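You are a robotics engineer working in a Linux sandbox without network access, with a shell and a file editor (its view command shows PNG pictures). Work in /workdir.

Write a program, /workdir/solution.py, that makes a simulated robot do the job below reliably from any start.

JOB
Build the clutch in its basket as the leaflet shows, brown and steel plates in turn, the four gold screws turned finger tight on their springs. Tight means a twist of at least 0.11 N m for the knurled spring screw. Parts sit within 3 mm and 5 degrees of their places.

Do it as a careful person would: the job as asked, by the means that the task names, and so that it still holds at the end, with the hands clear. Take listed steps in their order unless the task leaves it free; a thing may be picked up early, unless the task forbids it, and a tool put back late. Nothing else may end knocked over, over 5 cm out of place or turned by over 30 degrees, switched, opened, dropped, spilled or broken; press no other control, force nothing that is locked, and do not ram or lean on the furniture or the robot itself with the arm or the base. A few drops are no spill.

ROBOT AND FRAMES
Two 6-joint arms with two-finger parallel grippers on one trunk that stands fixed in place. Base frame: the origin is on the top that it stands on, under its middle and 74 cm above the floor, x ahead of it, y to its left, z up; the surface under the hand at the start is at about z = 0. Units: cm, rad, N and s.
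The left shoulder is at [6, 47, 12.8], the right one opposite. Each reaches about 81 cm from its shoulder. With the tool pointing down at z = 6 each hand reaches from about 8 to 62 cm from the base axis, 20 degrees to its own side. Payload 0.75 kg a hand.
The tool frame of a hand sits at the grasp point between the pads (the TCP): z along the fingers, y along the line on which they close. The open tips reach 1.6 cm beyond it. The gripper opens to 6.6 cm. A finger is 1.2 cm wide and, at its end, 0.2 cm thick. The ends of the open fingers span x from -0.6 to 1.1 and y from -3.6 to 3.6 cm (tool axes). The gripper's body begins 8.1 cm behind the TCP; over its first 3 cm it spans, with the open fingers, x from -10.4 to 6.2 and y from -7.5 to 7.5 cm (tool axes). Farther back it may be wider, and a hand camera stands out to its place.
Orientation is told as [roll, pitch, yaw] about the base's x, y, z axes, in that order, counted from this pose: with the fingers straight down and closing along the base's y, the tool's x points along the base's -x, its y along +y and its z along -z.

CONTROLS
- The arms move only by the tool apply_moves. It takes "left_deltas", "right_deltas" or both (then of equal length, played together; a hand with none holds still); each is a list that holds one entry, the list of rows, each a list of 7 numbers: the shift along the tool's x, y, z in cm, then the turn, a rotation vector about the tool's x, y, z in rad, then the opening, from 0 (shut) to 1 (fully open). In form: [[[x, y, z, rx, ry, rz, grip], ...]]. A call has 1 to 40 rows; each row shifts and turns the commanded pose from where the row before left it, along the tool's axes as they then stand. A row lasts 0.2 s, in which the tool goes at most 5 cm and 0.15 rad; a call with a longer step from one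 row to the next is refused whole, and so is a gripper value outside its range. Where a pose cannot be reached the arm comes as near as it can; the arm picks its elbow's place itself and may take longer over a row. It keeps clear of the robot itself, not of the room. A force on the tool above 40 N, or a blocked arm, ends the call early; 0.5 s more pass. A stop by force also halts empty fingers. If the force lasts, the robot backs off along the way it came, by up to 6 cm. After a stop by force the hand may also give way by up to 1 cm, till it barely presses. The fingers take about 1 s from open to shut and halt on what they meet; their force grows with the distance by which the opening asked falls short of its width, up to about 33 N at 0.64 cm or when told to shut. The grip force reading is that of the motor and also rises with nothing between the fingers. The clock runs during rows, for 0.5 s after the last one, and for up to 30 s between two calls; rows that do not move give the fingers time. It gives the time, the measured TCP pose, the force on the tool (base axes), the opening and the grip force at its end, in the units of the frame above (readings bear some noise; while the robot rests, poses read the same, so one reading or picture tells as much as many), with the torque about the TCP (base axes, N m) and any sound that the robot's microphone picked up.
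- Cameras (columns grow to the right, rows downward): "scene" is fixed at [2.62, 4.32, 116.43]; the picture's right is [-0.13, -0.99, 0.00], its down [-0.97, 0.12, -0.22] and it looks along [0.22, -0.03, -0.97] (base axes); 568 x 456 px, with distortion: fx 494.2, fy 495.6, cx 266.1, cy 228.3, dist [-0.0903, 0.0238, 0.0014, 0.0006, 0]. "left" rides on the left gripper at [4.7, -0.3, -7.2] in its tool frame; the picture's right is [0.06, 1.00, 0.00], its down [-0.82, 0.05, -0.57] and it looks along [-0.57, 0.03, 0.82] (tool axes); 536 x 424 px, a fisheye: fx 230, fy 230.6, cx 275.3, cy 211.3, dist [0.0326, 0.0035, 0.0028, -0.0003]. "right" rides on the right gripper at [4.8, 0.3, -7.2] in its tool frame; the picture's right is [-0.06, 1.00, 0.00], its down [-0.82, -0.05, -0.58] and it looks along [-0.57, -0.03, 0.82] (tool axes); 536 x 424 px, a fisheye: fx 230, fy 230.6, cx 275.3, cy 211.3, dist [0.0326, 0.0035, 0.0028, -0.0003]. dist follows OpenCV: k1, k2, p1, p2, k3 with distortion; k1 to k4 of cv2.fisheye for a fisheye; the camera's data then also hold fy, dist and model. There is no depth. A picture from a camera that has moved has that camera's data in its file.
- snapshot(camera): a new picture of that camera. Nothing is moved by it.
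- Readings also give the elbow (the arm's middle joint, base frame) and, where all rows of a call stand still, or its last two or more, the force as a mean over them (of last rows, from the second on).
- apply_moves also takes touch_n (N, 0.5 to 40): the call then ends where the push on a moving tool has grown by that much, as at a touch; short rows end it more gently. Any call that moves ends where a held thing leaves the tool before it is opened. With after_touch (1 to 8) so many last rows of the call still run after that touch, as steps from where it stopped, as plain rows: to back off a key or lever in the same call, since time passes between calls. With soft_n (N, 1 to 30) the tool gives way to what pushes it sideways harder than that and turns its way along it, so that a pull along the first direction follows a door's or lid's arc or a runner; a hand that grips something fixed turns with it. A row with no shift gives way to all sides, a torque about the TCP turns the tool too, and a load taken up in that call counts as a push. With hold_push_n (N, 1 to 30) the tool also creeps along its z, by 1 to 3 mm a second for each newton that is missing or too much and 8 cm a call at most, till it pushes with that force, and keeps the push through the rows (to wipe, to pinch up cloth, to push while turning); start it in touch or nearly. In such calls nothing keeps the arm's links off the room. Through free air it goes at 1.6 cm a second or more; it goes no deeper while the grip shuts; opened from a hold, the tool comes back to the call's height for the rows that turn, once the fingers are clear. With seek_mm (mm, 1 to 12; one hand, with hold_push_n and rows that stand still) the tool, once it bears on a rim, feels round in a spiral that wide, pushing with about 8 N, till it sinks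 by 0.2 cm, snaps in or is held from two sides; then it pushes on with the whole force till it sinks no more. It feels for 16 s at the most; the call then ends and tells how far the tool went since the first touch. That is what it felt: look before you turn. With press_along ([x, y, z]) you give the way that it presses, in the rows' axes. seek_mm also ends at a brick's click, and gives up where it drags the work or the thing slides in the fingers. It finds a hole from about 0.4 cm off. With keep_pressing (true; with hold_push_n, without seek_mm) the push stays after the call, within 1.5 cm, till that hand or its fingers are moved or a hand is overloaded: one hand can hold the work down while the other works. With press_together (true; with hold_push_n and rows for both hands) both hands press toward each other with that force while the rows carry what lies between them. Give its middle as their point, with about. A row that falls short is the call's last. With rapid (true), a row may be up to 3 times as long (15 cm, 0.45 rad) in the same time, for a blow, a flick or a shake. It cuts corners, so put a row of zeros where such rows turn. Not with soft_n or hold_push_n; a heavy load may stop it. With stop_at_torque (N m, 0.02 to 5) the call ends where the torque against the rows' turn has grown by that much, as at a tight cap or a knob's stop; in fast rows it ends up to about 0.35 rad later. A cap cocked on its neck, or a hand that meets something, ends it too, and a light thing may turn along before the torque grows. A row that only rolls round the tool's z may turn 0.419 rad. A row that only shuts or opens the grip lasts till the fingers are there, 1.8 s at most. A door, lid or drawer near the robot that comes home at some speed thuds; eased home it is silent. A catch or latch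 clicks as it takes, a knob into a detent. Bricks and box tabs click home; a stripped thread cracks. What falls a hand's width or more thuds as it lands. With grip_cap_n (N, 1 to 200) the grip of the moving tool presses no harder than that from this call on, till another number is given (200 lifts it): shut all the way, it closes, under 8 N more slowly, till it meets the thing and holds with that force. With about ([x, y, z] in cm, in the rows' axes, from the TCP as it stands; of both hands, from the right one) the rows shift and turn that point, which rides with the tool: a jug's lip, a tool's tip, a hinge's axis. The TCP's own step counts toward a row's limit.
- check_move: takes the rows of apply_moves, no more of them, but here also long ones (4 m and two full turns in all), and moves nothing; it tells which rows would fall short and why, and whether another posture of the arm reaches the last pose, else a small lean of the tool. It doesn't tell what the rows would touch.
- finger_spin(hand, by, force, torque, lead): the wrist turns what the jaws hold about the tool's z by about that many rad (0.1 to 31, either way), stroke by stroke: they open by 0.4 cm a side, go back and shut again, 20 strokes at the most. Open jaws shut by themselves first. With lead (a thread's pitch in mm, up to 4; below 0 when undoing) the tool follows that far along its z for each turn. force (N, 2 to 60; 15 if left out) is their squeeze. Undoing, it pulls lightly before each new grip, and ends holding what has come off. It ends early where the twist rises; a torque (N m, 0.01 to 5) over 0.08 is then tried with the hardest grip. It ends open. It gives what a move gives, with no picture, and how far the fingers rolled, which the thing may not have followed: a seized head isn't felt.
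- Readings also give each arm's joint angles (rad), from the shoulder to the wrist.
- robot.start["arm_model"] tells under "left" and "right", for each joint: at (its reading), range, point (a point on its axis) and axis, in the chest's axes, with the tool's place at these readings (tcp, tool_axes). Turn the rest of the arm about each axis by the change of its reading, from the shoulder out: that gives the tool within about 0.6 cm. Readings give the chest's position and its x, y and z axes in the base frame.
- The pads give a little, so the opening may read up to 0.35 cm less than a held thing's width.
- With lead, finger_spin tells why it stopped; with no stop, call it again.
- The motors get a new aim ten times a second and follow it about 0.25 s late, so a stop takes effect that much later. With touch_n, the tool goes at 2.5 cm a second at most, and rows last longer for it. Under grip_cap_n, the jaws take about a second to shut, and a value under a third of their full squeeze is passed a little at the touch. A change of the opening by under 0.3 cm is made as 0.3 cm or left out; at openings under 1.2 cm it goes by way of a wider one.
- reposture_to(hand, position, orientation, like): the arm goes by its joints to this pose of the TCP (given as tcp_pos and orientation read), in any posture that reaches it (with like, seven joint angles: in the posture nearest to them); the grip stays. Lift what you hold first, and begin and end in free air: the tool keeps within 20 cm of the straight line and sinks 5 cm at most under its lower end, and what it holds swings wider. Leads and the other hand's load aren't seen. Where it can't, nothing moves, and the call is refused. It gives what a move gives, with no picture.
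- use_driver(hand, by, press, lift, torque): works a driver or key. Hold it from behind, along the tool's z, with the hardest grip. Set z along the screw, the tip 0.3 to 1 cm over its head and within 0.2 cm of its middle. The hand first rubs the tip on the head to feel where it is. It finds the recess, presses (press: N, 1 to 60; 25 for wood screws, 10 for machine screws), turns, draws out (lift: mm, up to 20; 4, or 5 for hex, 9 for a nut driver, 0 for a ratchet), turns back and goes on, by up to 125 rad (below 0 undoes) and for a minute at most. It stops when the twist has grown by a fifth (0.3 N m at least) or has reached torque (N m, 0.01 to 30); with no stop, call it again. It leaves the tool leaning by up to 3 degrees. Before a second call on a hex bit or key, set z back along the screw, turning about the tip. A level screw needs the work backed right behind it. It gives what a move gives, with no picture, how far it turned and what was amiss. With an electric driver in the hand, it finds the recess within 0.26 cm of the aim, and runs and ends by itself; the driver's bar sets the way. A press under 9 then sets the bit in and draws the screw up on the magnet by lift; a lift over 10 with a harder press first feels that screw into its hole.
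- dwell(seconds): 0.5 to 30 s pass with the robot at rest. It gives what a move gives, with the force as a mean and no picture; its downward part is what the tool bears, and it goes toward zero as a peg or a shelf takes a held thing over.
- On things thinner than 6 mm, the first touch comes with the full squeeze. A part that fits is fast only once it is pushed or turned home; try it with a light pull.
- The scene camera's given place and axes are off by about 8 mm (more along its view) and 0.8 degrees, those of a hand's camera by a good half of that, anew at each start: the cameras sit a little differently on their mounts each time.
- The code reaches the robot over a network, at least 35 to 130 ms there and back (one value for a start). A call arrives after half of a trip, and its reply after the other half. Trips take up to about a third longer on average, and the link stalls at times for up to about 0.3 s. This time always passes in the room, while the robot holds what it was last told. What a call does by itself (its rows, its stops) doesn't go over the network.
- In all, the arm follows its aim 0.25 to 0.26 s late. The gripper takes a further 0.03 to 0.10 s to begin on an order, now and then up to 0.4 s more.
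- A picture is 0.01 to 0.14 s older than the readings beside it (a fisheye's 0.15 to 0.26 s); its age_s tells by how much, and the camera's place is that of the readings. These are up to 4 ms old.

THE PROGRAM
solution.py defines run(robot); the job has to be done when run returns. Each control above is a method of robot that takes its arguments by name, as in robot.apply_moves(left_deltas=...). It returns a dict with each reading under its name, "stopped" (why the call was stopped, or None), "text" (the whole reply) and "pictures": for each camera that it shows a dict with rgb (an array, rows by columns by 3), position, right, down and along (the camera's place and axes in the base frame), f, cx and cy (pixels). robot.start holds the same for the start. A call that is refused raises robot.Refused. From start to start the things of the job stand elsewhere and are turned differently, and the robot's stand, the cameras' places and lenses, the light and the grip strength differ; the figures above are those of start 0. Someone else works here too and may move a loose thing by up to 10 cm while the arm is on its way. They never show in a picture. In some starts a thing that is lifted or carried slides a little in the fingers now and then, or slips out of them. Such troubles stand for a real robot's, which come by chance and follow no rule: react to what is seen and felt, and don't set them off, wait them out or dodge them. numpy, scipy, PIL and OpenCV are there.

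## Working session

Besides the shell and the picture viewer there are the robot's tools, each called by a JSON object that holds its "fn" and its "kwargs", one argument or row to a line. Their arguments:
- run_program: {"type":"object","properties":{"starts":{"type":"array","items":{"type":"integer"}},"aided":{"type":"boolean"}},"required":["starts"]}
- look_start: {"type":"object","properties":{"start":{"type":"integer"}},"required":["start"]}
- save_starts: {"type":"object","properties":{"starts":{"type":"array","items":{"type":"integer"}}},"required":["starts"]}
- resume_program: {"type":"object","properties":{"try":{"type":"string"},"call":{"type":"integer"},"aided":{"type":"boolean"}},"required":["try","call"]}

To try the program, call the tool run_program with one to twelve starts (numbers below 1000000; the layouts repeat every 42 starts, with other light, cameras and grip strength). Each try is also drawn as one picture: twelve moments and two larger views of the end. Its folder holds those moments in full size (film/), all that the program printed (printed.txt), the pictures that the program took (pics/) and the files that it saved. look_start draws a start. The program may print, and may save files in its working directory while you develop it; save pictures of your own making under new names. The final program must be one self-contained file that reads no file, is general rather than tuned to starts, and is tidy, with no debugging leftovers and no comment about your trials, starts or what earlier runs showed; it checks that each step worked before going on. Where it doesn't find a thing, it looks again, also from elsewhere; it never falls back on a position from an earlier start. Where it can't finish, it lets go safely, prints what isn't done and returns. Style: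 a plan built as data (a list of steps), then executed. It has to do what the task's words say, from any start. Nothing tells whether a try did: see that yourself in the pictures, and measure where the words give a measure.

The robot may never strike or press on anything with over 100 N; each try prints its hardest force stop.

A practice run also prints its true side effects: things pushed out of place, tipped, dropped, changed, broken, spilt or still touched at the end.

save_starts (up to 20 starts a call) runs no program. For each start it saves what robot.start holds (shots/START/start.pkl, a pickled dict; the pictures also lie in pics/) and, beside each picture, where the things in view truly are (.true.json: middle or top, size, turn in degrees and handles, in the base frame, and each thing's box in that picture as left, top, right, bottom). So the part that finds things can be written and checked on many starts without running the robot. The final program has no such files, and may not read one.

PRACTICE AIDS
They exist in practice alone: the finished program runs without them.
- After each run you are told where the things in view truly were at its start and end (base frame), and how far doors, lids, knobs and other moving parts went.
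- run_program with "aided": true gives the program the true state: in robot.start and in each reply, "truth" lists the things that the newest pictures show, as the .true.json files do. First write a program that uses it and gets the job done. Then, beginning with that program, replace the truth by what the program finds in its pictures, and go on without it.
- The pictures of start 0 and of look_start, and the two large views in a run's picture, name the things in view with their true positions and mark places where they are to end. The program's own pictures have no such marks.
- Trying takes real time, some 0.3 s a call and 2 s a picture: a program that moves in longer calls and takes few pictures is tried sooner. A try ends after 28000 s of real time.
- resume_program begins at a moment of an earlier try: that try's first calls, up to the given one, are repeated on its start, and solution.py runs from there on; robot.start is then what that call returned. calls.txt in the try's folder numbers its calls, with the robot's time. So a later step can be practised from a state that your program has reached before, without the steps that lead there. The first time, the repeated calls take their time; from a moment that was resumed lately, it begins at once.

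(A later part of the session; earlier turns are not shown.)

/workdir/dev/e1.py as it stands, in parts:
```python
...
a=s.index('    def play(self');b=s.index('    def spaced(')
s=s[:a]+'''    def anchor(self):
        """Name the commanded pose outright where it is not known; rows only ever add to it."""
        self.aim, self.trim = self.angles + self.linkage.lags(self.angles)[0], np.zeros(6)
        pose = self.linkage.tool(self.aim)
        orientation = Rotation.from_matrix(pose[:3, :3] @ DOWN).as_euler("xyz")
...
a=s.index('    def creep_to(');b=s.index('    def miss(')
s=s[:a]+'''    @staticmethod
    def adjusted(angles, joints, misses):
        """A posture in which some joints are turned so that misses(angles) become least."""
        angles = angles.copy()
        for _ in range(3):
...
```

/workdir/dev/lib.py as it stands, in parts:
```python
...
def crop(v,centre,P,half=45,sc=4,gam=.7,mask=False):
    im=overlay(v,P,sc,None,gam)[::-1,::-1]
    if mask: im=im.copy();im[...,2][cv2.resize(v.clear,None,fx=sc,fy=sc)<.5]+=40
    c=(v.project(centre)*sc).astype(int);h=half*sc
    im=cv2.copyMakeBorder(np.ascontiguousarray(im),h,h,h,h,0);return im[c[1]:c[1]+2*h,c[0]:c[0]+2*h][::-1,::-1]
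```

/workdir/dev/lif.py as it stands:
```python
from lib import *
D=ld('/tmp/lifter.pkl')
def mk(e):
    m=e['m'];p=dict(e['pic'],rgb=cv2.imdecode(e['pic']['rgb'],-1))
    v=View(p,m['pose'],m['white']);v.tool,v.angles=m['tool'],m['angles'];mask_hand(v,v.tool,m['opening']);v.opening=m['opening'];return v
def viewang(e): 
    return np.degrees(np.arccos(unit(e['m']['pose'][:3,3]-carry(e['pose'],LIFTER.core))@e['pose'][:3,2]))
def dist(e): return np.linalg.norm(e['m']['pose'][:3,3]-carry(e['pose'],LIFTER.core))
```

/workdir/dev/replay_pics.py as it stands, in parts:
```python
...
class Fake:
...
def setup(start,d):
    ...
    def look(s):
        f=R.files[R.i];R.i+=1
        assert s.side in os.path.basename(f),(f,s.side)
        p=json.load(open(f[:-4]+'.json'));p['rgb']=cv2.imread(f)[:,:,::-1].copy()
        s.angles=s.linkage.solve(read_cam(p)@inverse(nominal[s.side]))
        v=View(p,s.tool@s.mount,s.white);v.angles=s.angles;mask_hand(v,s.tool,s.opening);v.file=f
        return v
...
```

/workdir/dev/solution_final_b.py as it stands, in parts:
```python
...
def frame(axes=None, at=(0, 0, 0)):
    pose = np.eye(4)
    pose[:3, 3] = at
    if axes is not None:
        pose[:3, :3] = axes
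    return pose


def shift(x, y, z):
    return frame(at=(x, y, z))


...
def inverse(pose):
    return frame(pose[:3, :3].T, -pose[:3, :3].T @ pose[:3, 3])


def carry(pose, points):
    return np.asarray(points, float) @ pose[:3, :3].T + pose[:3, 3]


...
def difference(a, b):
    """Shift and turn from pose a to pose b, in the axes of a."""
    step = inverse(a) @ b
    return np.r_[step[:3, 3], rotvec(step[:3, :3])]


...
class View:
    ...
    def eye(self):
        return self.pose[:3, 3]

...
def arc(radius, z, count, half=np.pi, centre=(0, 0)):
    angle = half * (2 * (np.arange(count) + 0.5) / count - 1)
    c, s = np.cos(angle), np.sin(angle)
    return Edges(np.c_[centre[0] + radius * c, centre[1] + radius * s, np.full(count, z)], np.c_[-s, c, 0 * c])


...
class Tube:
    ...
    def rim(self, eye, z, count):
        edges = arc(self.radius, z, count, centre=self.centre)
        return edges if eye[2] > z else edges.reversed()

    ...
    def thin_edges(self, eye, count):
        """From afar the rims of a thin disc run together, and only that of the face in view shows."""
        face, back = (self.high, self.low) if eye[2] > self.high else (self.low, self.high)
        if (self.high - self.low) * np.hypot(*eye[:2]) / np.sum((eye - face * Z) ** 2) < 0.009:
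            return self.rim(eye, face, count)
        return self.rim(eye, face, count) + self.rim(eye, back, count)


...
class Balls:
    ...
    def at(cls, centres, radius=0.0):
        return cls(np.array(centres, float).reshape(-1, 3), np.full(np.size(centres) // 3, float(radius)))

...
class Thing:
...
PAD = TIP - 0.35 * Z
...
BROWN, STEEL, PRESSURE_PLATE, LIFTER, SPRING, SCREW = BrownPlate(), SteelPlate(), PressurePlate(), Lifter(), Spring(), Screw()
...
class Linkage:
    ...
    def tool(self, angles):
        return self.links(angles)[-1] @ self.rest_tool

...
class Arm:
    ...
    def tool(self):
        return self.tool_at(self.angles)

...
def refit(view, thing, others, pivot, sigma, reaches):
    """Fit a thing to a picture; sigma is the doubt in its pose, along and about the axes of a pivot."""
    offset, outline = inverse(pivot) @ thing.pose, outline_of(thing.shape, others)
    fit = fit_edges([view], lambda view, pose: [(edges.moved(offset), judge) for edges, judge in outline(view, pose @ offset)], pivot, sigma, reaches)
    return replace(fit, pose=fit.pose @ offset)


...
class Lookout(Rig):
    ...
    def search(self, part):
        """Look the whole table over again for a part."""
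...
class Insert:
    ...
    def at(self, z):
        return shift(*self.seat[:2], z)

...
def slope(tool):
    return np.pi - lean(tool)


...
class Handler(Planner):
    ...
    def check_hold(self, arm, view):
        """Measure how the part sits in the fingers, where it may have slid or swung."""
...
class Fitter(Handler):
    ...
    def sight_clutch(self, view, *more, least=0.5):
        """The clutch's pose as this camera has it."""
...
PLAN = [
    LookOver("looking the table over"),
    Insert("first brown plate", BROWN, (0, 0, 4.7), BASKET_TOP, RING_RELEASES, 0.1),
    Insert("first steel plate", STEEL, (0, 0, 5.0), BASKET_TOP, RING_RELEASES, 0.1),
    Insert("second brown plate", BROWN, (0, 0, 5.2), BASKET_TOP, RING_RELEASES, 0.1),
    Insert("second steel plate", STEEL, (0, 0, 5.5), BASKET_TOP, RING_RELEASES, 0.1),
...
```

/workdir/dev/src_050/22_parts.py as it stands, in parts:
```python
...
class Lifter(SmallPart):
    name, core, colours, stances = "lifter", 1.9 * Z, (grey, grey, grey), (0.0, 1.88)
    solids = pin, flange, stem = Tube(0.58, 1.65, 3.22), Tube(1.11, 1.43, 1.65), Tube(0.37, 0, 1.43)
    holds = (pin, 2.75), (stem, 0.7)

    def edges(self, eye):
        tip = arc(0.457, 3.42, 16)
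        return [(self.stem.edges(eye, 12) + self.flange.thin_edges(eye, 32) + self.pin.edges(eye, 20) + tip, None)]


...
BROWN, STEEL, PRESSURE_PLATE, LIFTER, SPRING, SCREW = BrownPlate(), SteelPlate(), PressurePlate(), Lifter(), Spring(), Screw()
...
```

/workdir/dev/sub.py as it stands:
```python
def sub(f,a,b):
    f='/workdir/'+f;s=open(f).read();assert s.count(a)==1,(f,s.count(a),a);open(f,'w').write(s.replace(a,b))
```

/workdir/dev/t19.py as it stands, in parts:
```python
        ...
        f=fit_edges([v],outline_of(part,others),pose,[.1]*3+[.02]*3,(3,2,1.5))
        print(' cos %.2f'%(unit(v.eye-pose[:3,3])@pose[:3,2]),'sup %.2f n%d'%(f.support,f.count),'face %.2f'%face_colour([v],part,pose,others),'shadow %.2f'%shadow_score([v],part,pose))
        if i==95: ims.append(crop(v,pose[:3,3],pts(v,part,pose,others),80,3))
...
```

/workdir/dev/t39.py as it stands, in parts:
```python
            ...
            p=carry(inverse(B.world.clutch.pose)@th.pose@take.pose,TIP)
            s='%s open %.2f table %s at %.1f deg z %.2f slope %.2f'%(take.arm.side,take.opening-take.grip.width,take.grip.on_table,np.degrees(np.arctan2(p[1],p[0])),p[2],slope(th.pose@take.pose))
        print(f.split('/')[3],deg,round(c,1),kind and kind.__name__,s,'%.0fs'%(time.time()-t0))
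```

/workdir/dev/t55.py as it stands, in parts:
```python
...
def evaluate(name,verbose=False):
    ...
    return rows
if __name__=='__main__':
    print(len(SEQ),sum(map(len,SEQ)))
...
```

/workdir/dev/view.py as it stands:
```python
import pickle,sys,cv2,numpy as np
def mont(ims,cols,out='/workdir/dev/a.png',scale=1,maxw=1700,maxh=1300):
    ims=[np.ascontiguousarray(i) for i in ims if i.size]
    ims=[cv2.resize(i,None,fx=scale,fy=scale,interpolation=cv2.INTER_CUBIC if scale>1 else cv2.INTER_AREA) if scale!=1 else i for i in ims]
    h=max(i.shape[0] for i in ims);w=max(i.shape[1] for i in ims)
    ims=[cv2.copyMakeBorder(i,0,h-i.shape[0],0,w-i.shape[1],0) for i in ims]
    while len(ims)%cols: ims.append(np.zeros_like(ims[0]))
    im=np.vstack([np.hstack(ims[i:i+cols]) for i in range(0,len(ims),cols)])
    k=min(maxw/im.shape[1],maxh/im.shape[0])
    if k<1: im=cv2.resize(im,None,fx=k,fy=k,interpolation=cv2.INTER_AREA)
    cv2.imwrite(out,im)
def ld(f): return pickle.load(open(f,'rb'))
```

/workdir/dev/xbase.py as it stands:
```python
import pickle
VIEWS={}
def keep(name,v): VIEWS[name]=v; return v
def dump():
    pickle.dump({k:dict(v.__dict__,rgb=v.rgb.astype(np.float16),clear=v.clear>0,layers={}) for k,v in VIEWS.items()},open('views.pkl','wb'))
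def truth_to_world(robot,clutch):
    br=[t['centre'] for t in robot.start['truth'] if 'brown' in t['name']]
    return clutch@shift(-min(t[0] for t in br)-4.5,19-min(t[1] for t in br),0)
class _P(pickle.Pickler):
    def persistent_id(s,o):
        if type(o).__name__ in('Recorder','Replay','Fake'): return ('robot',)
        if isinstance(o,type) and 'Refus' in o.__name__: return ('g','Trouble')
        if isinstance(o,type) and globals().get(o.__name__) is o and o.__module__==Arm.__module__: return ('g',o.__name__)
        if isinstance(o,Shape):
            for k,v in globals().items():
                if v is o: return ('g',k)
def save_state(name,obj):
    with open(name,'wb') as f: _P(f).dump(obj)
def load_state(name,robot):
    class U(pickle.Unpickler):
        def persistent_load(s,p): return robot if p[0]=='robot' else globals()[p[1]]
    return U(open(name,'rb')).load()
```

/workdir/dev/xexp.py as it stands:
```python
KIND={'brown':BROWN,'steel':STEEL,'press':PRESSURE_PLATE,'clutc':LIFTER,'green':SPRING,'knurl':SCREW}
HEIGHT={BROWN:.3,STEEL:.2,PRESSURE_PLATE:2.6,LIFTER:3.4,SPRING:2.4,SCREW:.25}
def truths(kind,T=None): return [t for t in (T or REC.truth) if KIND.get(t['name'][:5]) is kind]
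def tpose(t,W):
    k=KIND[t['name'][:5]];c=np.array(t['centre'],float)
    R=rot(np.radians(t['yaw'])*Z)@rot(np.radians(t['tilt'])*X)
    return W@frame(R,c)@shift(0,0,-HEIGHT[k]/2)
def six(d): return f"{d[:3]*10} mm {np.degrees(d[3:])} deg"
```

```bash
cd /workdir/dev; cat > t58.py <<'E'
from t55 import *
import lib
def setdims(rs=.36,zl=1.41,zh=1.675,rf=1.08,rp=.605,zc=3.225,rt=.46,zt=3.39,mode='both',nf=32):
    L=Lifter;L.solids=L.pin,L.flange,L.stem=Tube(rp,zh,zc),Tube(rf,zl,zh),Tube(rs,0,zl);LIFTER.solids=L.solids
    def edges(self,eye):
        tip=arc(rt,zt,16)
        fl=self.flange.thin_edges(eye,nf) if mode=='thin' else self.flange.rim(eye,zh,nf)+self.flange.rim(eye,zl,nf) if mode=='both' else self.flange.rim(eye,zh,nf)
        return [(self.stem.edges(eye,12)+fl+self.pin.edges(eye,20)+tip,None)]
    L.edges=edges
if __name__=='__main__':
    for mode in ('thin','both','one'):
        setdims(mode=mode);evaluate(mode,mode=='both')
E
time python t58.py
```

```text
thin: grasp -0.3±0.5 first +0.0±0.7 later -0.3±1.0 >2.2: 0.04 nan 0 tip dx +0.37±0.71
030_start13 -0.4 [-2.   1.2 -1.7 -1.2 -1.4 -0.5] tipx [ 0.  -1.6  0.2 -0.2  0.2 -0.6] z [ 0.  -0.5 -0.8 -0.9 -1.1 -0.6]
030_start16 -0.7 [ 0.4  0.7 -0.1  0.7  0.3  0.4  0.1  1.1] tipx [0.  0.1 0.4 0.3 0.6 0.5 0.5 0. ] z [ 0.  -0.6 -0.2 -0.5 -1.  -0.8 -0.2 -0.4]
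030_start18 -0.4 [-0.  -1.1 -0.9 -0.6 -0.3] tipx [0.  0.5 0.6 0.4 0.3] z [ 0.   0.4 -0.3 -0.1 -0.4]
030_start3 -1.2 [ 0.1 -0.9 -0.5 -0.4 -0.2  0. ] tipx [0.  0.6 0.4 0.5 0.5 0.4] z [ 0.  -0.2 -0.1 -0.5 -0.8 -0.8]
034_start24 -0.3 [ 0.7  0.8 -0.5 -0.6  0.2  0.2 -0.1 -0.6] tipx [0.  0.2 0.7 0.8 0.5 0.6 0.5 0.7] z [ 0.  -0.9 -0.4 -0.5 -0.7 -1.  -0.4 -0.3]
034_start25 -0.9 [-0.4 -0.4 -1.5 -0.9] tipx [ 0.  -0.   0.8  0.5] z [ 0.  -0.1 -0.7 -0.8]
034_start26 -0.1 [-0.2 -0.8 -0.7 -0.6] tipx [0.  0.5 0.5 0.5] z [ 0.  -0.4 -0.5 -0.9]
034_start27 -1.2 [ 0.3 -0.6 -0.   0. ] tipx [0.  0.6 0.3 0.3] z [ 0.  -0.4 -0.8 -0.7]
034_start28 -0.5 [-0.6 -0.2 -0.5  0.4  0.7  0.4  0.7 -0.7] tipx [ 0.  -0.2  0.4 -0.6 -0.7 -0.2 -0.4  0.3] z [ 0.  -0.3 -1.  -0.1 -0.2  0.2  0.2  0.5]
034_start31 0.1 [-1.1 -0.1 -0.9 -0.1 -0.4 -0.2 -0.5  0.1] tipx [ 0.  -0.8 -0.1 -0.4  0.  -0.3  0.1 -0.5] z [ 0.   0.3 -0.1 -0.2 -0.8 -0.4 -1.  -0.5]
035_start32 0.4 [-1.6  0.4  1.4 -2.9 -2.8] tipx [ 0.  -1.8 -2.4  0.9  1. ] z [ 0.   1.6  1.9 -0.8 -1.2]
035_start34 -0.6 [ 0.5  0.4 -0.2 -0.3 -1.   0.2  0.3 -0.5] tipx [0.  0.4 0.6 0.7 0.9 0.5 0.4 0.5] z [0.  1.9 1.8 1.9 2.3 1.7 1.7 2.5]
035_start36 -0.5 [-0.6 -1.6 -0.7  0.3 -2.1  0.1  0.4  0.6] tipx [ 0.   0.7  0.2 -0.4  1.2 -0.1 -0.4 -0.5] z [ 0.  -0.3 -0.5 -0.2 -0.8 -0.5 -0.3 -0.3]
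035_start38 0.5 [ 1.  -0.6  1.4] tipx [ 0.   1.1 -0.2] z [ 0.  -0.7 -0.3]
035_start39 -0.2 [ 0.1  0.3 -1.  -1.  -0.6 -0.7 -0.4] tipx [ 0.  -0.2  0.5  0.5  0.4  0.6  0.4] z [ 0.   0.2  0.   0.1 -0.3 -0.4 -0.3]
035_start41 -0.4 [ 0.  -0.4 -1.2 -0.8 -1.3] tipx [0.  0.4 0.9 0.8 0.9] z [ 0.  -0.2 -0.1 -0.6 -0.2]
036_start166 -0.0 [ 0.4 -0.2 -0.4] tipx [0.  0.4 0.8] z [ 0.  -0.1 -0.8]
036_start221 -0.2 [-0.7 -1.3 -0.8 -1.  -0.8 -0.8 -1.2 -0.5] tipx [0.  0.3 0.3 0.3 0.3 0.2 0.5 0. ] z [ 0.   0.1 -0.6 -0.5 -0.5 -0.4 -0.5 -0.5]
036_start301 -0.1 [ 0.2 -0.1 -0.1] tipx [0.  0.2 0.5] z [ 0.  -0.2 -0.5]
036_start462 -0.0 [ 1.3 -1.1 -0.4  0. ] tipx [0.  1.  1.  0.8] z [ 0.   0.4 -0.4 -0.3]
036_start579 -0.6 [ 0.5 -1.6 -0.8 -1.4 -1.3 -0.5 -1.1  0.7] tipx [0.  0.7 1.2 1.5 1.3 0.9 1.4 0. ] z [ 0.   0.7 -1.  -1.  -0.7 -0.7 -0.9 -0.2]
037_start1224 -0.8 [ 0.3 -0.5  4.1  3.5  4.1  4.   3.8 -2. ] tipx [ 0.   0.3 -2.  -1.7 -2.  -1.9 -2.   1.5] z [ 0.   0.4 -0.2 -0.2 -0.3 -0.2  0.1 -0.7]
037_start1589 0.1 [-0.7  0.3  1.5 -0.7  0.5 -0.8 -0.5] tipx [ 0.  -1.6 -0.4  0.5  0.   0.5  0.4] z [ 0.   1.7 -0.5 -0.9 -1.  -0.8 -1. ]
037_start1740 -0.7 [ 0.6  0.6  0.1  0.4  0.5 -0.5 -0.1  0.1] tipx [ 0.  -0.1  0.3 -0.1 -0.1  0.2  0.3  0. ] z [ 0.   0.3 -0.1  0.5  0.2  0.7  0.3  0.5]
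038_start2100 0.1 [ 0.6 -0.4  0.4  0.2  0.7 -0.5  0.4  0.6] tipx [ 0.   0.7  0.1  0.4 -0.1  0.8  0.2  0.2] z [ 0.  -0.3  0.1 -0.4  0.1 -0.7 -0.1 -0.4]
038_start2143 0.0 [ 0.6  0.6 -0.1  0.7] tipx [0.  0.2 0.7 0.4] z [ 0.  -0.1 -0.7 -1. ]
038_start2186 -0.7 [ 0.9 -0.1  0.5  1.3  0.2 -0.7 -0.3 -0.5] tipx [0.  0.4 0.5 0.  0.4 0.8 0.6 0.6] z [ 0.  -0.1 -0.7 -0.6 -0.2 -0.1 -0.2 -0.1]
038_start2273 -0.5 [-0.1 -1.4 -0.4 -0.8  0.3 -0.7 -0.3 -0.1] tipx [0.  1.1 0.6 1.  0.2 0.9 0.6 0.6] z [ 0.  -0.5 -1.  -1.2 -0.7 -0.2 -0.1 -0.3]
038_start2316 -0.7 [ 0.5  0.8 -0.9] tipx [0.  0.1 0.9] z [ 0.  -0.4 -0.3]
038_start2359 -0.4 [0.6 0.2 0.1] tipx [ 0.  -0.1  0.5] z [ 0.   0.4 -0.5]
040_start174571 -0.6 [-0.6 -2.2 -1.3 -1.7] tipx [0.  1.2 1.  1.1] z [ 0.  -0.6 -1.1 -0.8]
040_start45 -0.9 [-0.3 -0.  -0.8 -1.  -0.1] tipx [0.  0.2 0.7 1.  0.5] z [ 0.  -0.7 -0.9 -1.1 -1.3]
040_start60 -0.0 [ 1.3  0.6 -0.6 -0.3] tipx [0.  0.4 1.1 1. ] z [ 0.  -0.2 -0.4 -0.6]
040_start61 -0.4 [ 0.5 -2.7  0.1 -0.1 -0.2] tipx [0.  2.1 0.6 0.7 0.7] z [ 0.  -0.7 -0.9 -1.  -0.8]
040_start70 0.2 [-0.6 -0.3  1.3  1.4  0.5  1.3  1.4  1.8] tipx [ 0.   0.1 -0.6 -0.7 -0.3 -0.6 -0.6 -0.7] z [ 0.  -0.5 -1.  -0.9 -0.7 -1.  -1.1 -1.3]
040_start81 -0.2 [-0.5 -0.6  0.1 -0.6] tipx [ 0.  -0.  -0.   0.1] z [ 0.   0.3 -0.6 -0. ]
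043_start308488 -0.1 [ 0.4 -0.8 -0.2  0.1  0.   0.4] tipx [0.  0.6 0.3 0.2 0.2 0.1] z [ 0.  -0.   0.1  0.1 -0.1 -0.3]
043_start68310 -0.2 [0.7 0.6 0.2] tipx [0.  0.  0.3] z [ 0.   0.2 -0. ]
046_start5001 -0.9 [-0.5  0.4 -1.1 -0.3] tipx [ 0.  -0.1  0.7  0.5] z [ 0.  -0.8 -0.6 -1.2]
046_start5004 -0.4 [ 0.5  0.7 -0.9 -0.2 -0.2 -0.4] tipx [0.  0.1 1.2 0.6 0.7 0.8] z [ 0.  -0.5 -0.8 -0.3 -0.6 -0.5]
046_start5009 0.0 [-0.  -0.4 -0.5 -0.9 -1.  -1.2 -1.2 -1. ] tipx [0.  0.4 0.5 0.7 0.6 0.7 0.8 0.6] z [ 0.  -0.4 -0.4 -0.4 -0.3 -0.2 -0.5 -0.2]
046_start5011 -0.4 [-1.2 -0.7 -1.6] tipx [0.  0.3 0.7] z [ 0.  -1.4 -1.2]
046_start5017 0.1 [ 0.7  0.2  0.1 -1.6] tipx [0.  0.3 0.5 1.4] z [ 0.  -0.1 -0.7 -0.5]
046_start5019 -0.1 [-0.2 -0.2 -1.6 -0.6 -0.1 -1.3] tipx [ 0.  -1.   0.7  0.6  0.2  0.8] z [ 0.   1.4 -0.1 -0.7 -0.5 -0.7]
047_start29703 -0.7 [-0.2 -0.8 -0.9 -1.6 -0.7 -1.  -1.3] tipx [0.  0.4 0.7 0.9 0.6 0.6 0.9] z [ 0.  -0.3 -0.7 -0.4 -0.6 -0.4 -0.6]
047_start30002 -0.1 [-1.  -0.3 -1.5 -1.1 -0.9 -1.4 -1.9 -1.1] tipx [ 0.  -0.2  1.4  1.4  1.4  1.6  1.9  1.3] z [ 0.  -0.2 -1.8 -2.2 -2.3 -2.2 -2.4 -2.1]
047_start30299 1.0 [-0.8  0.2  2.2  2.4] tipx [ 0.  -1.8 -3.  -3. ] z [0.  2.1 2.8 2.7]
047_start30598 -1.0 [-1.  -1.1 -1.  -1.7 -1.4 -1.4 -1.  -1.1] tipx [0.  0.  0.3 0.6 0.5 0.6 0.3 0.3] z [ 0.  -0.  -0.6 -0.5 -0.6 -1.  -0.6 -0.4]
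047_start30893 -1.4 [-0.7 -0.8 -0.7] tipx [0.  0.  0.3] z [ 0.   0.2 -0.6]
048_start31188 -0.1 [ 0.6  1.3 -0.8 -0.2] tipx [ 0.  -0.2  0.8  0.6] z [ 0.  -0.1 -0.5 -0.5]
048_start31483 0.5 [ 1.8 -0.5 -1.5 -0.8  2. ] tipx [ 0.   1.2  2.4  1.9 -0. ] z [ 0.  -0.3 -1.5 -1.2 -0.2]
048_start31778 0.2 [-0.5 -0.6] tipx [0.  0.5] z [0.  1.8]
048_start32077 -0.1 [ 0.1  0.1 -0.9 -1. ] tipx [0.  0.2 0.9 1. ] z [ 0.  -0.4 -0.6 -0.7]
048_start32372 1.5 [-0.8 -0.8 -1.1 -0.9 -0.5 -0.3 -0.4 -0.6] tipx [ 0.   0.   0.3  0.5 -0.1 -0.2 -0.2 -0. ] z [ 0.  -0.  -0.4 -0.8 -0.1 -0.1 -0.1 -0.2]
048_start32668 -0.9 [-0.5  0.1  0.6 -0.2 -0.3 -0.8] tipx [0.  0.1 0.1 0.3 0.7 0.7] z [ 0.   0.7  0.1  0.6 -0.3  0.5]
049_start32964 0.6 [ 0.6 -1.1  0.2  1.3] tipx [ 0.   1.2  0.4 -0.5] z [ 0.  -0.5 -0.4  0.1]
049_start33260 0.1 [-0.4 -1.  -1.6 -1.5 -1.2 -1.9] tipx [0.  0.2 1.2 1.2 1.2 1.3] z [ 0.   0.3 -1.1 -1.2 -1.2 -0.9]
049_start33557 0.2 [ 0.2 -0.5 -0.8 -0.7 -0.9 -0.7] tipx [0.  0.1 0.7 0.5 0.8 0.8] z [ 0.   0.6 -0.1  0.2 -0.4 -0.5]
049_start33810 -0.0 [-0.   0.7 -0.3  0.2] tipx [ 0.  -0.3  0.5  0.3] z [ 0.   0.  -0.7 -0.7]
049_start34105 -0.3 [ 0.9 -0.8  0.4] tipx [0.  0.8 0.3] z [ 0.   0.3 -0.2]
049_start34400 -0.4 [0.6 0.6 0.6 0.  0.5 0.3] tipx [ 0.   0.1 -0.2  0.  -0.1 -0.1] z [ 0.  -0.1  0.5  0.6  0.4  0.7]
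both: grasp -0.3±0.5 first +0.0±0.7 later -0.3±1.0 >2.2: 0.03 nan 0 tip dx +0.33±0.73
one: grasp -0.3±0.5 first -0.1±0.8 later -0.1±0.8 >2.2: 0.02 nan 0 tip dx +0.13±0.68
real	1m5.170s
user	1m2.130s
sys	0m1.664s
```

```bash
cd /workdir; cat src/55_lookout.py | sed -n 95,202p; cat src/46_fallen.py
```

```text
            lack = np.maximum(lack - worth[chosen[-1]], 0)
        return [self.look_from(arm, angles) for angles in varied([postures[k] for k in chosen], len(chosen))]

    def by_range(self, point):
        return sorted(self.arms, key=lambda arm: arm.range_to(point))

    def close_views(self, thing, arm, count=2, distance=None):
        """Pictures of a thing from close by and from different sides."""
        self.use(arm)
        near = distance or (17 if isinstance(thing.shape, SmallPart) else 23)
        options = []
        for turn, slant, farther in lattice(np.linspace(-np.pi, np.pi, 12, endpoint=False), (0.15, 0.4, 0.65, 0.9), (0, 4, 9)).reshape(-1, 3):
            pose = arm.look_pose(thing.core, arm.bearing(thing.core) + turn, slant, near + farther)
            cost = arm.strain(pose) + 0.2 * farther + 2 * abs(slant - 0.4) + 0.2 * abs(turn) + self.noise()
            if np.isfinite(cost):
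                options.append((cost, arm.solve(pose), (pose @ arm.mount)[:3, 3]))
        rooms = self.room_at(arm, [angles for _, angles, _ in options]) if options else []
        options = [(cost + 6 * self.veiled(thing, eye), angles, unit(eye - thing.core))
                   for (cost, angles, eye), room in zip(options, rooms) if room > 2.5]
        views = []
        while options and len(views) < count:
            _, angles, side = min(options, key=lambda option: option[0])
            views.append(self.look_from(arm, angles))
            options = [(cost + 12 * max(0, 0.6 - np.linalg.norm(other - side)), later, other) for cost, later, other in options if later is not angles]
        return views

    def veiled(self, thing, eye):
        """How much of a thing is hidden from eye; a plate that is seen edge on counts as hidden."""
        edge_on = isinstance(thing.shape, Plate) * ramp(abs(unit(eye - thing.core) @ thing.pose[:3, 2]), 0.75, 0.3)
        return edge_on + np.mean(~unhidden(eye, thing.rims, self.world.besides(thing)))

    def views_round(self, thing, count, distance=None):
        """Close views from both arms, as far as they reach."""
        near, far = self.by_range(thing.core)
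        views = self.close_views(thing, far, count // 2, distance) if far.range_to(thing.core) < 72 else []
        return views + self.close_views(thing, near, count - len(views), distance)

    def note_parts(self, views, low, high, parts, heights=()):
        """Add to the loose things those missing parts that the pictures show."""
        world = self.world
        charts = [Chart(views, low, high, z) for z in (1.3, 0.3, 2.2, *heights)]
        for part in parts:
            world.loose += find_parts(views, part, charts, world.things, world.missing(part), world.mirages[part])

    def look_over(self):
        """Calibrate both arms and find everything on the table."""
        world, views = self.world, []
        self.find_the_clutch()
        for rank, arm in enumerate(self.by_range(world.clutch.pose[:3, 3])):
            self.use(arm)
            self.calibrate(arm, rank > 0)
            views += self.survey(arm)
        for shape, z in ((LEAFLET, 0.3), (REST, 1.3), (RACK, 2.2)):
            world.fixtures += find_fixtures(views, shape, Chart(views, *TABLE, z), world.standing)
            if not any(thing.shape is LEAFLET for thing in world.fixtures):
                raise Trouble("the leaflet is nowhere to be seen")
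        world.forbidden.pop()
        self.note_parts(views, *TABLE, PARTS)

    def search(self, part):
        """Look the whole table over again for a part."""
        views = []
        for arm in self.arms:
            self.use(arm)
            views += self.survey(arm)
        self.note_parts(views, *TABLE, [part])
        self.world.mirages[part].clear()

    def search_near(self, part, place):
        """Look for a part that has gone from a place. By the clutch it may stand high, so the hands keep above that."""
        world, low, high = self.world, place[:2] - 19, place[:2] + 19
        world.forbidden.append(Thing(Shape(Tube(12, 0, 10.5)), world.clutch.pose))
        try:
            views = self.views_round(Thing(part, shift(*place[:2], 2)), 6, 25)
        finally:
            world.forbidden.pop()
        if views and isinstance(part, Plate):
            pose, score = find_fallen(views, part, low, high, world.things)
            if score > part.least_score:
                return world.loose.append(Thing(part, pose))
        if views:
            self.note_parts(views, low, high, [part], np.arange(3.3, 11, 1.1) if isinstance(part, SmallPart) else ())

    def find_again(self, part, place):
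        """Search round a place, then the whole table, then round the clutch; tells whether the part is found."""
        lacking = self.world.missing(part)
        self.search_near(part, place)
        if self.world.missing(part) == lacking:
            self.search(part)
        if self.world.missing(part) == lacking:
            self.search_near(part, self.world.clutch.pose[:3, 3])
        return self.world.missing(part) < lacking

    def examine(self, thing):
        """Measure a loose thing's pose from close by."""
        part, others = thing.shape, self.world.besides(thing)
        views = self.close_views(thing, self.by_range(thing.core)[0])
        if not views:
            raise Trouble(f"the {part.name} cannot be looked at")
        pose, score = locate(views, part, thing.pose, others)
        if 0.3 < score < (0.84 if part is SCREW else 0.72):
            pose, score = locate(self.views_round(Thing(part, pose), 4) or views, part, pose, others)
        if score < 0.55 - 0.02 * min(self.setbacks, 6) or is_taken(Thing(part, pose), others):
            self.world.loose.remove(thing)
            self.world.mirages[part].append(frame(at=thing.core))
            self.lost.append(thing)
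            raise Trouble(f"the {part.name} is not where it was")
        thing.pose = pose
# ---------------------------------------------------------------- finding a plate that has fallen onto other things

LEVELS = np.arange(0, 12, 0.1)


def relief(things, floor):
    """How high the things stand over points of the table."""
    heights = np.zeros(floor.shape[:-1], np.float32)
    for thing in things:
        near = np.linalg.norm((floor - thing.pose[:3, 3])[..., :2], axis=-1) < thing.shape.size
        columns = carry(inverse(thing.pose), floor[near][:, None] + LEVELS[:, None] * Z)
        heights[near] = np.maximum(heights[near], (thing.shape.inside(columns) * LEVELS).max(1))
    return heights


def resting_states(part, low, high, things):
    """The ways in which a plate can lie on the things: its place (x, y, z) and its lean (about x and y)."""
    cell, reach = 0.35, 19
    floor = lattice(np.arange(low[0], high[0], cell), np.arange(low[1], high[1], cell), [0])[:, :, 0]
    middles = floor[reach:-reach, reach:-reach]
    windows = np.lib.stride_tricks.sliding_window_view(relief(things, floor), middles.shape[:2])
    underside = lattice(*2 * [np.arange(-6.3, 6.4, 0.45)], [0]).reshape(-1, 3)
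    underside = underside[part.distance(underside) < 0.08]
    leans = lattice(*2 * [0.08 * np.arange(-17, 18)], [0])[:, :, 0]
    heights = np.empty(leans.shape[:2] + middles.shape[:2], np.float32)
    for index in np.ndindex(leans.shape[:2]):
        offsets = (underside @ rot(leans[index]).T).astype(np.float32)
        rows, columns = np.rint(offsets[:, :2] / cell).astype(int).T + reach
        heights[index] = (windows[rows, columns] - offsets[:, 2, None, None]).max(0)
    steady = (heights < ndimage.minimum_filter(heights, (3, 3, 1, 1)) + 0.05) & (np.linalg.norm(leans, axis=2) < 1.3)[..., None, None]
    a, b, i, j = np.nonzero(steady)
    return np.c_[middles[i, j, :2], heights[a, b, i, j], leans[a, b, :2]]


class Evidence:
    """For each cell of a space, how much the pictures agree on an edge and on a plate's colour there."""

    def __init__(self, views, part, low, high, others):
        self.origin, layers = np.r_[low, 0], []
        for z in np.arange(0, LEVELS[-1], Chart.CELL):
            chart = Chart(views, low, high, z)
            taken = sum(other.distance(chart.points) < 0.4 for other in others if isinstance(other.shape, Plate) and abs(other.core[2] - z) < 3)
            layers.append(np.stack([chart.of(sharp), chart.of(part.colours[0])], -1) * np.equal(taken, 0)[..., None])
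        self.cells = np.stack(layers, 2).astype(np.float32)
        self.marks = np.vstack([arc(radius, part.solids[0].high, 24).points for radius, *_ in part.circles])
        self.weights = np.repeat(np.array(part.circles)[:, 1:] * [1, 0.5], 24, 0) / 24

    def rate(self, states):
        scores = []
        for batch in np.array_split(states, 1 + len(states) // 4000):
            points = self.marks @ Rotation.from_rotvec(np.c_[batch[:, 3:], np.zeros(len(batch))]).as_matrix().transpose(0, 2, 1) + batch[:, None, :3]
            cells = np.clip(np.rint((points - self.origin) / Chart.CELL).astype(int), 0, np.subtract(self.cells.shape[:3], 1))
            scores.append((self.cells[cells[..., 0], cells[..., 1], cells[..., 2]] * self.weights).sum((1, 2)))
        return np.concatenate(scores)

    def climb(self, states):
        """Shake the states, keeping what gets better; gives the best of them, the best first."""
        dice, scores = np.random.default_rng(0), self.rate(states)
        for count, spread in ((4000, 0.25), (1200, 0.15), (400, 0.08)):
            best = np.argsort(-scores)[:count]
            states, scores = states[best], scores[best]
            for _ in range(25):
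                trials = states + spread * dice.normal(size=states.shape) * [1, 1, 1, 0.2, 0.2]
                rated = self.rate(trials)
                states, scores = np.where((rated > scores)[:, None], trials, states), np.maximum(rated, scores)
        return states[np.argsort(-scores)]


def find_fallen(views, part, low, high, others):
    """The likeliest pose of a plate that lies anyhow on the other things, and its score."""
    tried, results = [], []
    for state in Evidence(views, part, low, high, others).climb(resting_states(part, low, high, others)):
        if len(tried) < 8 and all(np.linalg.norm((state - earlier) * [1, 1, 1, 5, 5]) > 1 for earlier in tried):
            tried.append(state)
            results.append(polished(views, part, frame(rot([*state[3:], 0]), state[:3]), others))
    return max((result for result in results if not is_taken(Thing(part, result[0]), others)), key=lambda result: result[1], default=(None, 0))
```

```bash
cd /workdir/dev; cat > t59.py <<'E'
import glob,re,numpy as np,collections
T=collections.defaultdict(list);M=collections.defaultdict(lambda:[0,0])
for f in sorted(glob.glob('/workdir/runs/0[34]*/log.txt')):
    if int(f.split('/')[-2][:3])<34: continue
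    step=None;L=open(f).read().split('\n');first=False
    for k,l in enumerate(L):
        if '=====' in l: step=re.sub(r'first |second |third | \d$','',l.split('===== ')[1].split(' t ')[0])
        if 'INSERT' in l: first=True
        if 'lowered' in l and first:
            M[step][0]+=1;M[step][1]+='False' in l;first=False
        m=re.search(r'hold .* truth err \[(.*)\] tilt (\d+)/(\d+)',l)
        if m and first and k+1<len(L) and 'part at' in L[k+1] and int(m[3])<=1: T[step].append(int(m[2]))
for s in T: print(s,len(T[s]),np.bincount(T[s])[:10],'first lowering missed',M[s][::-1])
E
python t59.py
```

```text
brown plate 621 [283 322  12   1   0   0   0   0   0   0] first lowering missed [5, 192]
steel plate 457 [108 294  42   7   2   0   0   0   0   0] first lowering missed [2, 143]
lifter 198 [20 54 40 39 27 10  3  0  0  0] first lowering missed [10, 63]
pressure plate 319 [110 199  10] first lowering missed [1, 62]
spring 693 [135 323 147  47  12  15   2   3   3   2] first lowering missed [11, 250]
screw 945 [343 438 143  17   3   1] first lowering missed [5, 249]
```

```bash
cd /workdir/dev; cp -r ../src src_054; cat replay_pics.py t48.py; cat ../runs/054_start38290/printed.txt | head -40; cat ../src/15_colours.py | head -70; ls ../runs/054_start38290/pics | grep png | awk -F_ '$1>=500' | head -60 | tr '\n' ' '
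```

```text
from lib import *
import os
class Fake:
    class Refused(Exception): pass
    def __init__(s,start,d):
        s.start=start;s.files=[f for f in sorted(glob.glob(d+'/pics/*.png'),key=lambda f:int(os.path.basename(f).split('_')[0])) if not os.path.basename(f).startswith('000')];s.i=0
def setup(start,d):
    R=Fake(start,d)
    nominal={h:inverse(read_tool(start,h))@read_cam(start['pictures'][h]) for h in('left','right')}
    def look(s):
        f=R.files[R.i];R.i+=1
        assert s.side in os.path.basename(f),(f,s.side)
        p=json.load(open(f[:-4]+'.json'));p['rgb']=cv2.imread(f)[:,:,::-1].copy()
        s.angles=s.linkage.solve(read_cam(p)@inverse(nominal[s.side]))
        v=View(p,s.tool@s.mount,s.white);v.angles=s.angles;mask_hand(v,s.tool,s.opening);v.file=f
        return v
    Arm.look=look
    def travel(s,arm,pose): arm.angles=arm.solve(pose)
    Rig.travel=travel
    Arm.send=lambda *a,**k:None
    return R
if __name__=='__main__':
    start=unpack(ld('/workdir/runs/051_start35290/rec.pkl')[0])
    R=setup(start,'/workdir/runs/050_start35290')
    B=Builder(R,[s.part for s in PLAN if isinstance(s,Insert)])
    sv=Lookout.survey
    def survey(s,arm):
        i=R.i
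        n=0
        while arm.side in os.path.basename(R.files[R.i+n]) and n<11: n+=1
        print('survey from',os.path.basename(R.files[i]),n)
        B.travel(arm,arm.tool)
        vs=[arm.look() for _ in range(n+1) if arm.side in os.path.basename(R.files[R.i])]
        return vs[1:]
    Lookout.survey=survey
    B.look_over()
    print(os.path.basename(R.files[R.i]))
    for t in B.world.things+B.world.forbidden: print(getattr(t.shape,'name',type(t.shape).__name__),t.pose[:3,3],round(np.degrees(heading(t.pose))),round(np.degrees(lean(t.pose))))
    for a in B.arms: print(a.side,a.errors,a.mount[:3,3])
    B.park(B.arms[0])
    save_state('/tmp/b35290.pkl',B)
from replay_pics import *
start=ld('/workdir/shots/38290/start.pkl')
R=setup(start,'/workdir/runs/054_start38290')
B=Builder(R,[s.part for s in PLAN if isinstance(s,Insert)])
def survey(s,arm):
    n=0
    while arm.side in os.path.basename(R.files[R.i+n]) and n<11: n+=1
    print('survey from',os.path.basename(R.files[R.i]),n)
    vs=[arm.look() for _ in range(n+1) if arm.side in os.path.basename(R.files[R.i])]
    return vs[1:]
Lookout.survey=survey
B.look_over()
for t in B.world.things: print(getattr(t.shape,'name',type(t.shape).__name__),t.pose[:3,3],round(np.degrees(heading(t.pose))),round(np.degrees(lean(t.pose))))
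for a in B.arms: print(a.side,a.errors,a.mount[:3,3])
save_state('/tmp/b38290.pkl',B)
lifter: the lifter does not go in
lifter: the lifter is not in its place
lifter: the lifter is not where it was
lifter: the lifter is not where it was
lifter: the lifter is not where it was
lifter: the lifter is not where it was
lifter: the lifter is not where it was
lifter: the lifter is not where it was
lifter: the lifter is not where it was
lifter: the lifter is not where it was
lifter: the lifter is not where it was
lifter: the lifter is not where it was
lifter: the lifter is not where it was
Stopped: gave up on lifter. Not done: lifter, pressure plate, spring 1, spring 2, spring 3, spring 4, screw 1, tightening screw 1, screw 2, tightening screw 2, screw 3, tightening screw 3, screw 4, tightening screw 4.
# ---------------------------------------------------------------- colours (each from 0 to 1)

def ramp(value, low, high):
    return np.clip((value - low) / (high - low), 0, 1)


def tints(rgb):
    """Logarithms of red over green and of green over blue; both are zero for bare metal."""
    logs = np.log(np.maximum(rgb, 0) + 6)
    return logs[..., 0] - logs[..., 1], logs[..., 1] - logs[..., 2]


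def brown(rgb):
    red, yellow = tints(rgb)
    return ramp(red - 0.45 * yellow, 0.12, 0.18) * ramp(yellow, 0.1, 0.2)


def gold(rgb):
    red, yellow = tints(rgb)
    return ramp(yellow - red, 0.2, 0.34) * ramp(red, -0.08, 0.02)


def green(rgb):
    red, yellow = tints(rgb)
    return ramp(red, 0.08, -0.2) * ramp(yellow, 0.05, 0.2)


def grey(rgb):
    red, yellow = tints(rgb)
    return ramp(np.abs(red + yellow), 0.42, 0.22) * ramp(np.abs(red - yellow), 0.3, 0.18) * ramp(rgb[..., 1], 30, 55)


def light_wood(rgb):
    """Wood that is lighter than the wood round it."""
    wood = (1 - np.maximum.reduce([colour(rgb) for colour in (brown, gold, green, grey)])) * ramp(tints(rgb)[1], 0.1, 0.2)
    shade = np.log(rgb[..., 1] + 10)
    usual = cv2.GaussianBlur(shade * wood, (0, 0), 14) / (cv2.GaussianBlur(wood, (0, 0), 14) + 1e-3)
    return 0.4 + wood * (ramp(shade - usual, -0.1, 0.15) - 0.4)


def sharp(rgb):
    """Not a colour: how near an edge is."""
    shade = np.log(np.maximum(rgb, 0) + 25)
    slope = np.sqrt(sum(cv2.Sobel(shade, cv2.CV_32F, *way, scale=1 / 8) ** 2 for way in ((1, 0), (0, 1))).mean(2))
    return cv2.GaussianBlur(ramp(slope, 0.012, 0.08), (0, 0), 0.7)


def blueness(rgb):
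    return (rgb[..., 2] - rgb[..., 0]) / (rgb[..., 2] + rgb[..., 0] + 10)


def blue_inside(inner, outer):
    return ramp(blueness(inner) - blueness(outer), 0.1, 0.22)


def grey_inside(inner, outer):
    return ramp(grey(inner) - grey(outer), 0.2, 0.6)


def green_ends(inner, outer):
    return ramp(green(inner) - green(outer), 0.0, 0.4)


def gold_ends(inner, outer):
    return ramp(gold(inner) - gold(outer), 0.0, 0.4)


def darker_inside(inner, outer):
    return ramp(outer.sum(-1) / (inner.sum(-1) + 1), 1.15, 1.5)
1002_left.png 1008_right.png 1011_right.png 1016_left.png 1019_left.png 1026_right.png 1029_right.png 1032_right.png 1037_left.png 1040_left.png 1043_left.png 1048_right.png 1052_right.png 1057_left.png 1060_left.png 1065_right.png 1068_right.png 1075_left.png 1078_left.png 1081_left.png 1086_right.png 1089_right.png 1092_right.png 1095_right.png 1099_right.png 1102_right.png 1105_right.png 1109_right.png 1112_right.png 1118_right.png 1121_right.png 1124_right.png 1127_right.png 1130_right.png 1133_right.png 1136_right.png 1139_right.png 1142_right.png 1145_right.png 1150_right.png 1153_right.png 502_left.png 509_left.png 511_left.png 514_left.png 517_left.png 523_right.png 526_right.png 529_right.png 535_left.png 538_left.png 541_left.png 544_right.png 547_right.png 550_right.png 554_right.png 557_right.png 560_right.png 563_right.png 566_right.png 
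```

```bash
cd /workdir/dev; cat > e.py <<'E'
from sub import sub
sub('src/22_parts.py',"Tube(0.58, 1.65, 3.22), Tube(1.11, 1.43, 1.65), Tube(0.37, 0, 1.43)","Tube(0.605, 1.675, 3.225), Tube(1.08, 1.41, 1.675), Tube(0.36, 0, 1.41)")
sub('src/22_parts.py',"arc(0.457, 3.42, 16)","arc(0.46, 3.39, 16)")
E
cd /workdir && python dev/e.py; cd dev; cat > t60.py <<'E'
from replay_pics import *
start=ld('/workdir/shots/38290/start.pkl')
R=setup(start,'/workdir/runs/054_start38290')
B=load_state('/tmp/b38290.pkl',R)
def view(n):
    k=[i for i,f in enumerate(R.files) if int(os.path.basename(f).split('_')[0])==n][0];R.i=k
    arm=[a for a in B.arms if a.side in os.path.basename(R.files[k])][0];arm.opening=6.6
    return arm.look()
c=B.world.clutch.pose
B.world.loose=[t for t in B.world.loose if t.shape not in(BROWN,STEEL,LIFTER)]
B.world.built=[Thing(s.part,c@s.at(s.seat[2])) for s in PLAN[1:6]]
nums=[int(os.path.basename(f).split('_')[0]) for f in R.files]
if __name__=='__main__':
    print([n for n in nums if 502<n<760])
    ims=[]
    for n in (511,514,517,523,526,529,535,538):
        v=view(n);ims.append(crop(v,carry(c,6.5*Z),np.zeros((0,3)),50,4,.8))
    cv2.imwrite('a.png',np.vstack([np.hstack(ims[:4]),np.hstack(ims[4:])]))
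E
python t60.py
```

```text
[509, 511, 514, 517, 523, 526, 529, 535, 538, 541, 544, 547, 550, 554, 557, 560, 563, 566, 569, 572, 575, 578, 581, 584, 587, 591, 594, 597, 600, 603, 606, 609, 612, 615, 621, 624, 627, 630, 633, 636, 642, 645, 649, 652, 655, 658, 661, 664, 667, 670, 673, 677, 682, 685, 688, 691, 694, 697, 700, 704, 707, 710, 713, 716, 721, 723, 726, 730, 733, 737, 740, 743, 747, 750, 755, 758]
```

View /workdir/dev/a.png

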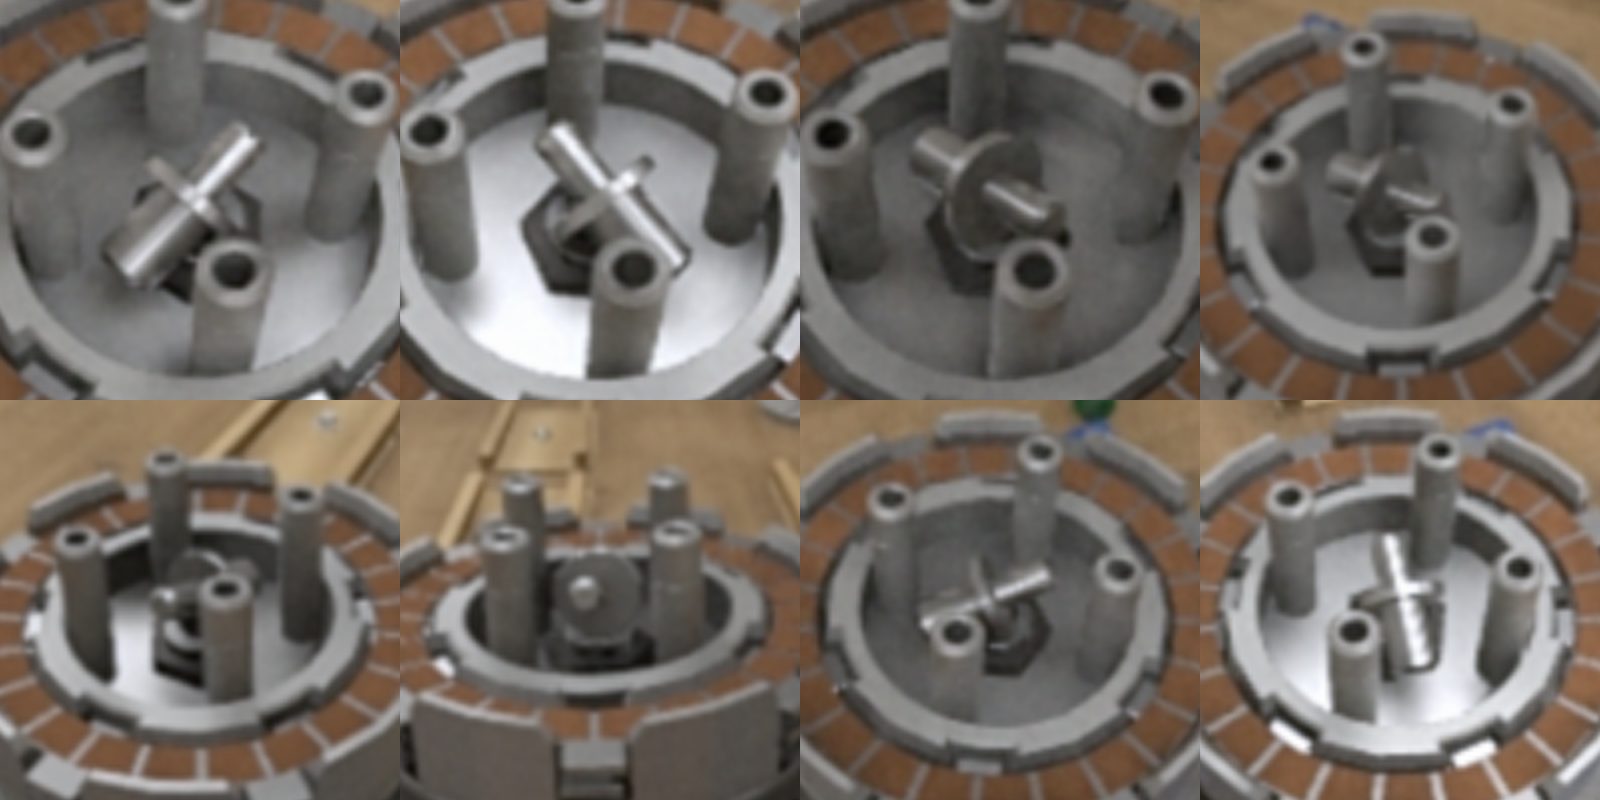

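```bash
cd /workdir/dev; cat > t61.py <<'E'
from t60 import *
def hview(n,op=1.08):
    k=[i for i,f in enumerate(R.files) if int(os.path.basename(f).split('_')[0])==n][0];R.i=k
    arm=B.arms[0];arm.opening=op
    return arm.look()
N=[n for n in nums if 360<n<505];print(N)
arm=B.arms[0];print(arm.side)
g=[g for g in LIFTER.grips if g.upper][1]
v=hview(369)
arm.load=Thing(LIFTER,np.eye(4));arm.held=arm.grasped=inverse(g.pose)
ims=[]
for n in N:
    if n<369: continue
    v=hview(n)
    try:
        B.check_hold(arm,v);pose=arm.tool@arm.held
        f=refit(v,Thing(LIFTER,pose),[],arm.tool@frame(at=PAD),[.01]*6,(1.5,))
        try: cl=B.sight_clutch(v,Thing(LIFTER,pose));s=difference(cl@shift(0,0,5.67),pose)
        except Trouble: s=np.zeros(6)
        print(n,'sup %.2f n%d'%(f.support,f.count),'swing %.1f'%np.degrees(np.arctan2(arm.held[0,2],-arm.held[2,2])),'slope %.2f'%slope(arm.tool),np.round(s[:3]*10,1),np.round(np.degrees(s[3:5]),1))
    except Trouble as t: print(n,t);pose=arm.tool@arm.held
    im=crop(v,carry(arm.tool,PAD+.5*Z),pts(v,LIFTER,pose),40,3,.7).copy();cv2.putText(im,str(n),(2,14),0,.45,(0,255,255),1);ims.append(im)
while len(ims)%7: ims.append(ims[0]*0)
cv2.imwrite('a.png',np.vstack([np.hstack(ims[k:k+7]) for k in range(0,len(ims),7)]))
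E
python t61.py
```

```text
[363, 369, 379, 381, 389, 397, 402, 405, 411, 416, 419, 422, 427, 435, 438, 446, 455, 462, 469, 476, 484, 491, 502]
rightTraceback (most recent call last):
  File "/workdir/dev/t61.py", line 9, in <module>
    v=hview(369)
  File "/workdir/dev/t61.py", line 5, in hview
    return arm.look()
           ~~~~~~~~^^
  File "/workdir/dev/replay_pics.py", line 12, in look
    assert s.side in os.path.basename(f),(f,s.side)
           ^^^^^^^^^^^^^^^^^^^^^^^^^^^^^
AssertionError: ('/workdir/runs/054_start38290/pics/369_left.png', 'right')
```

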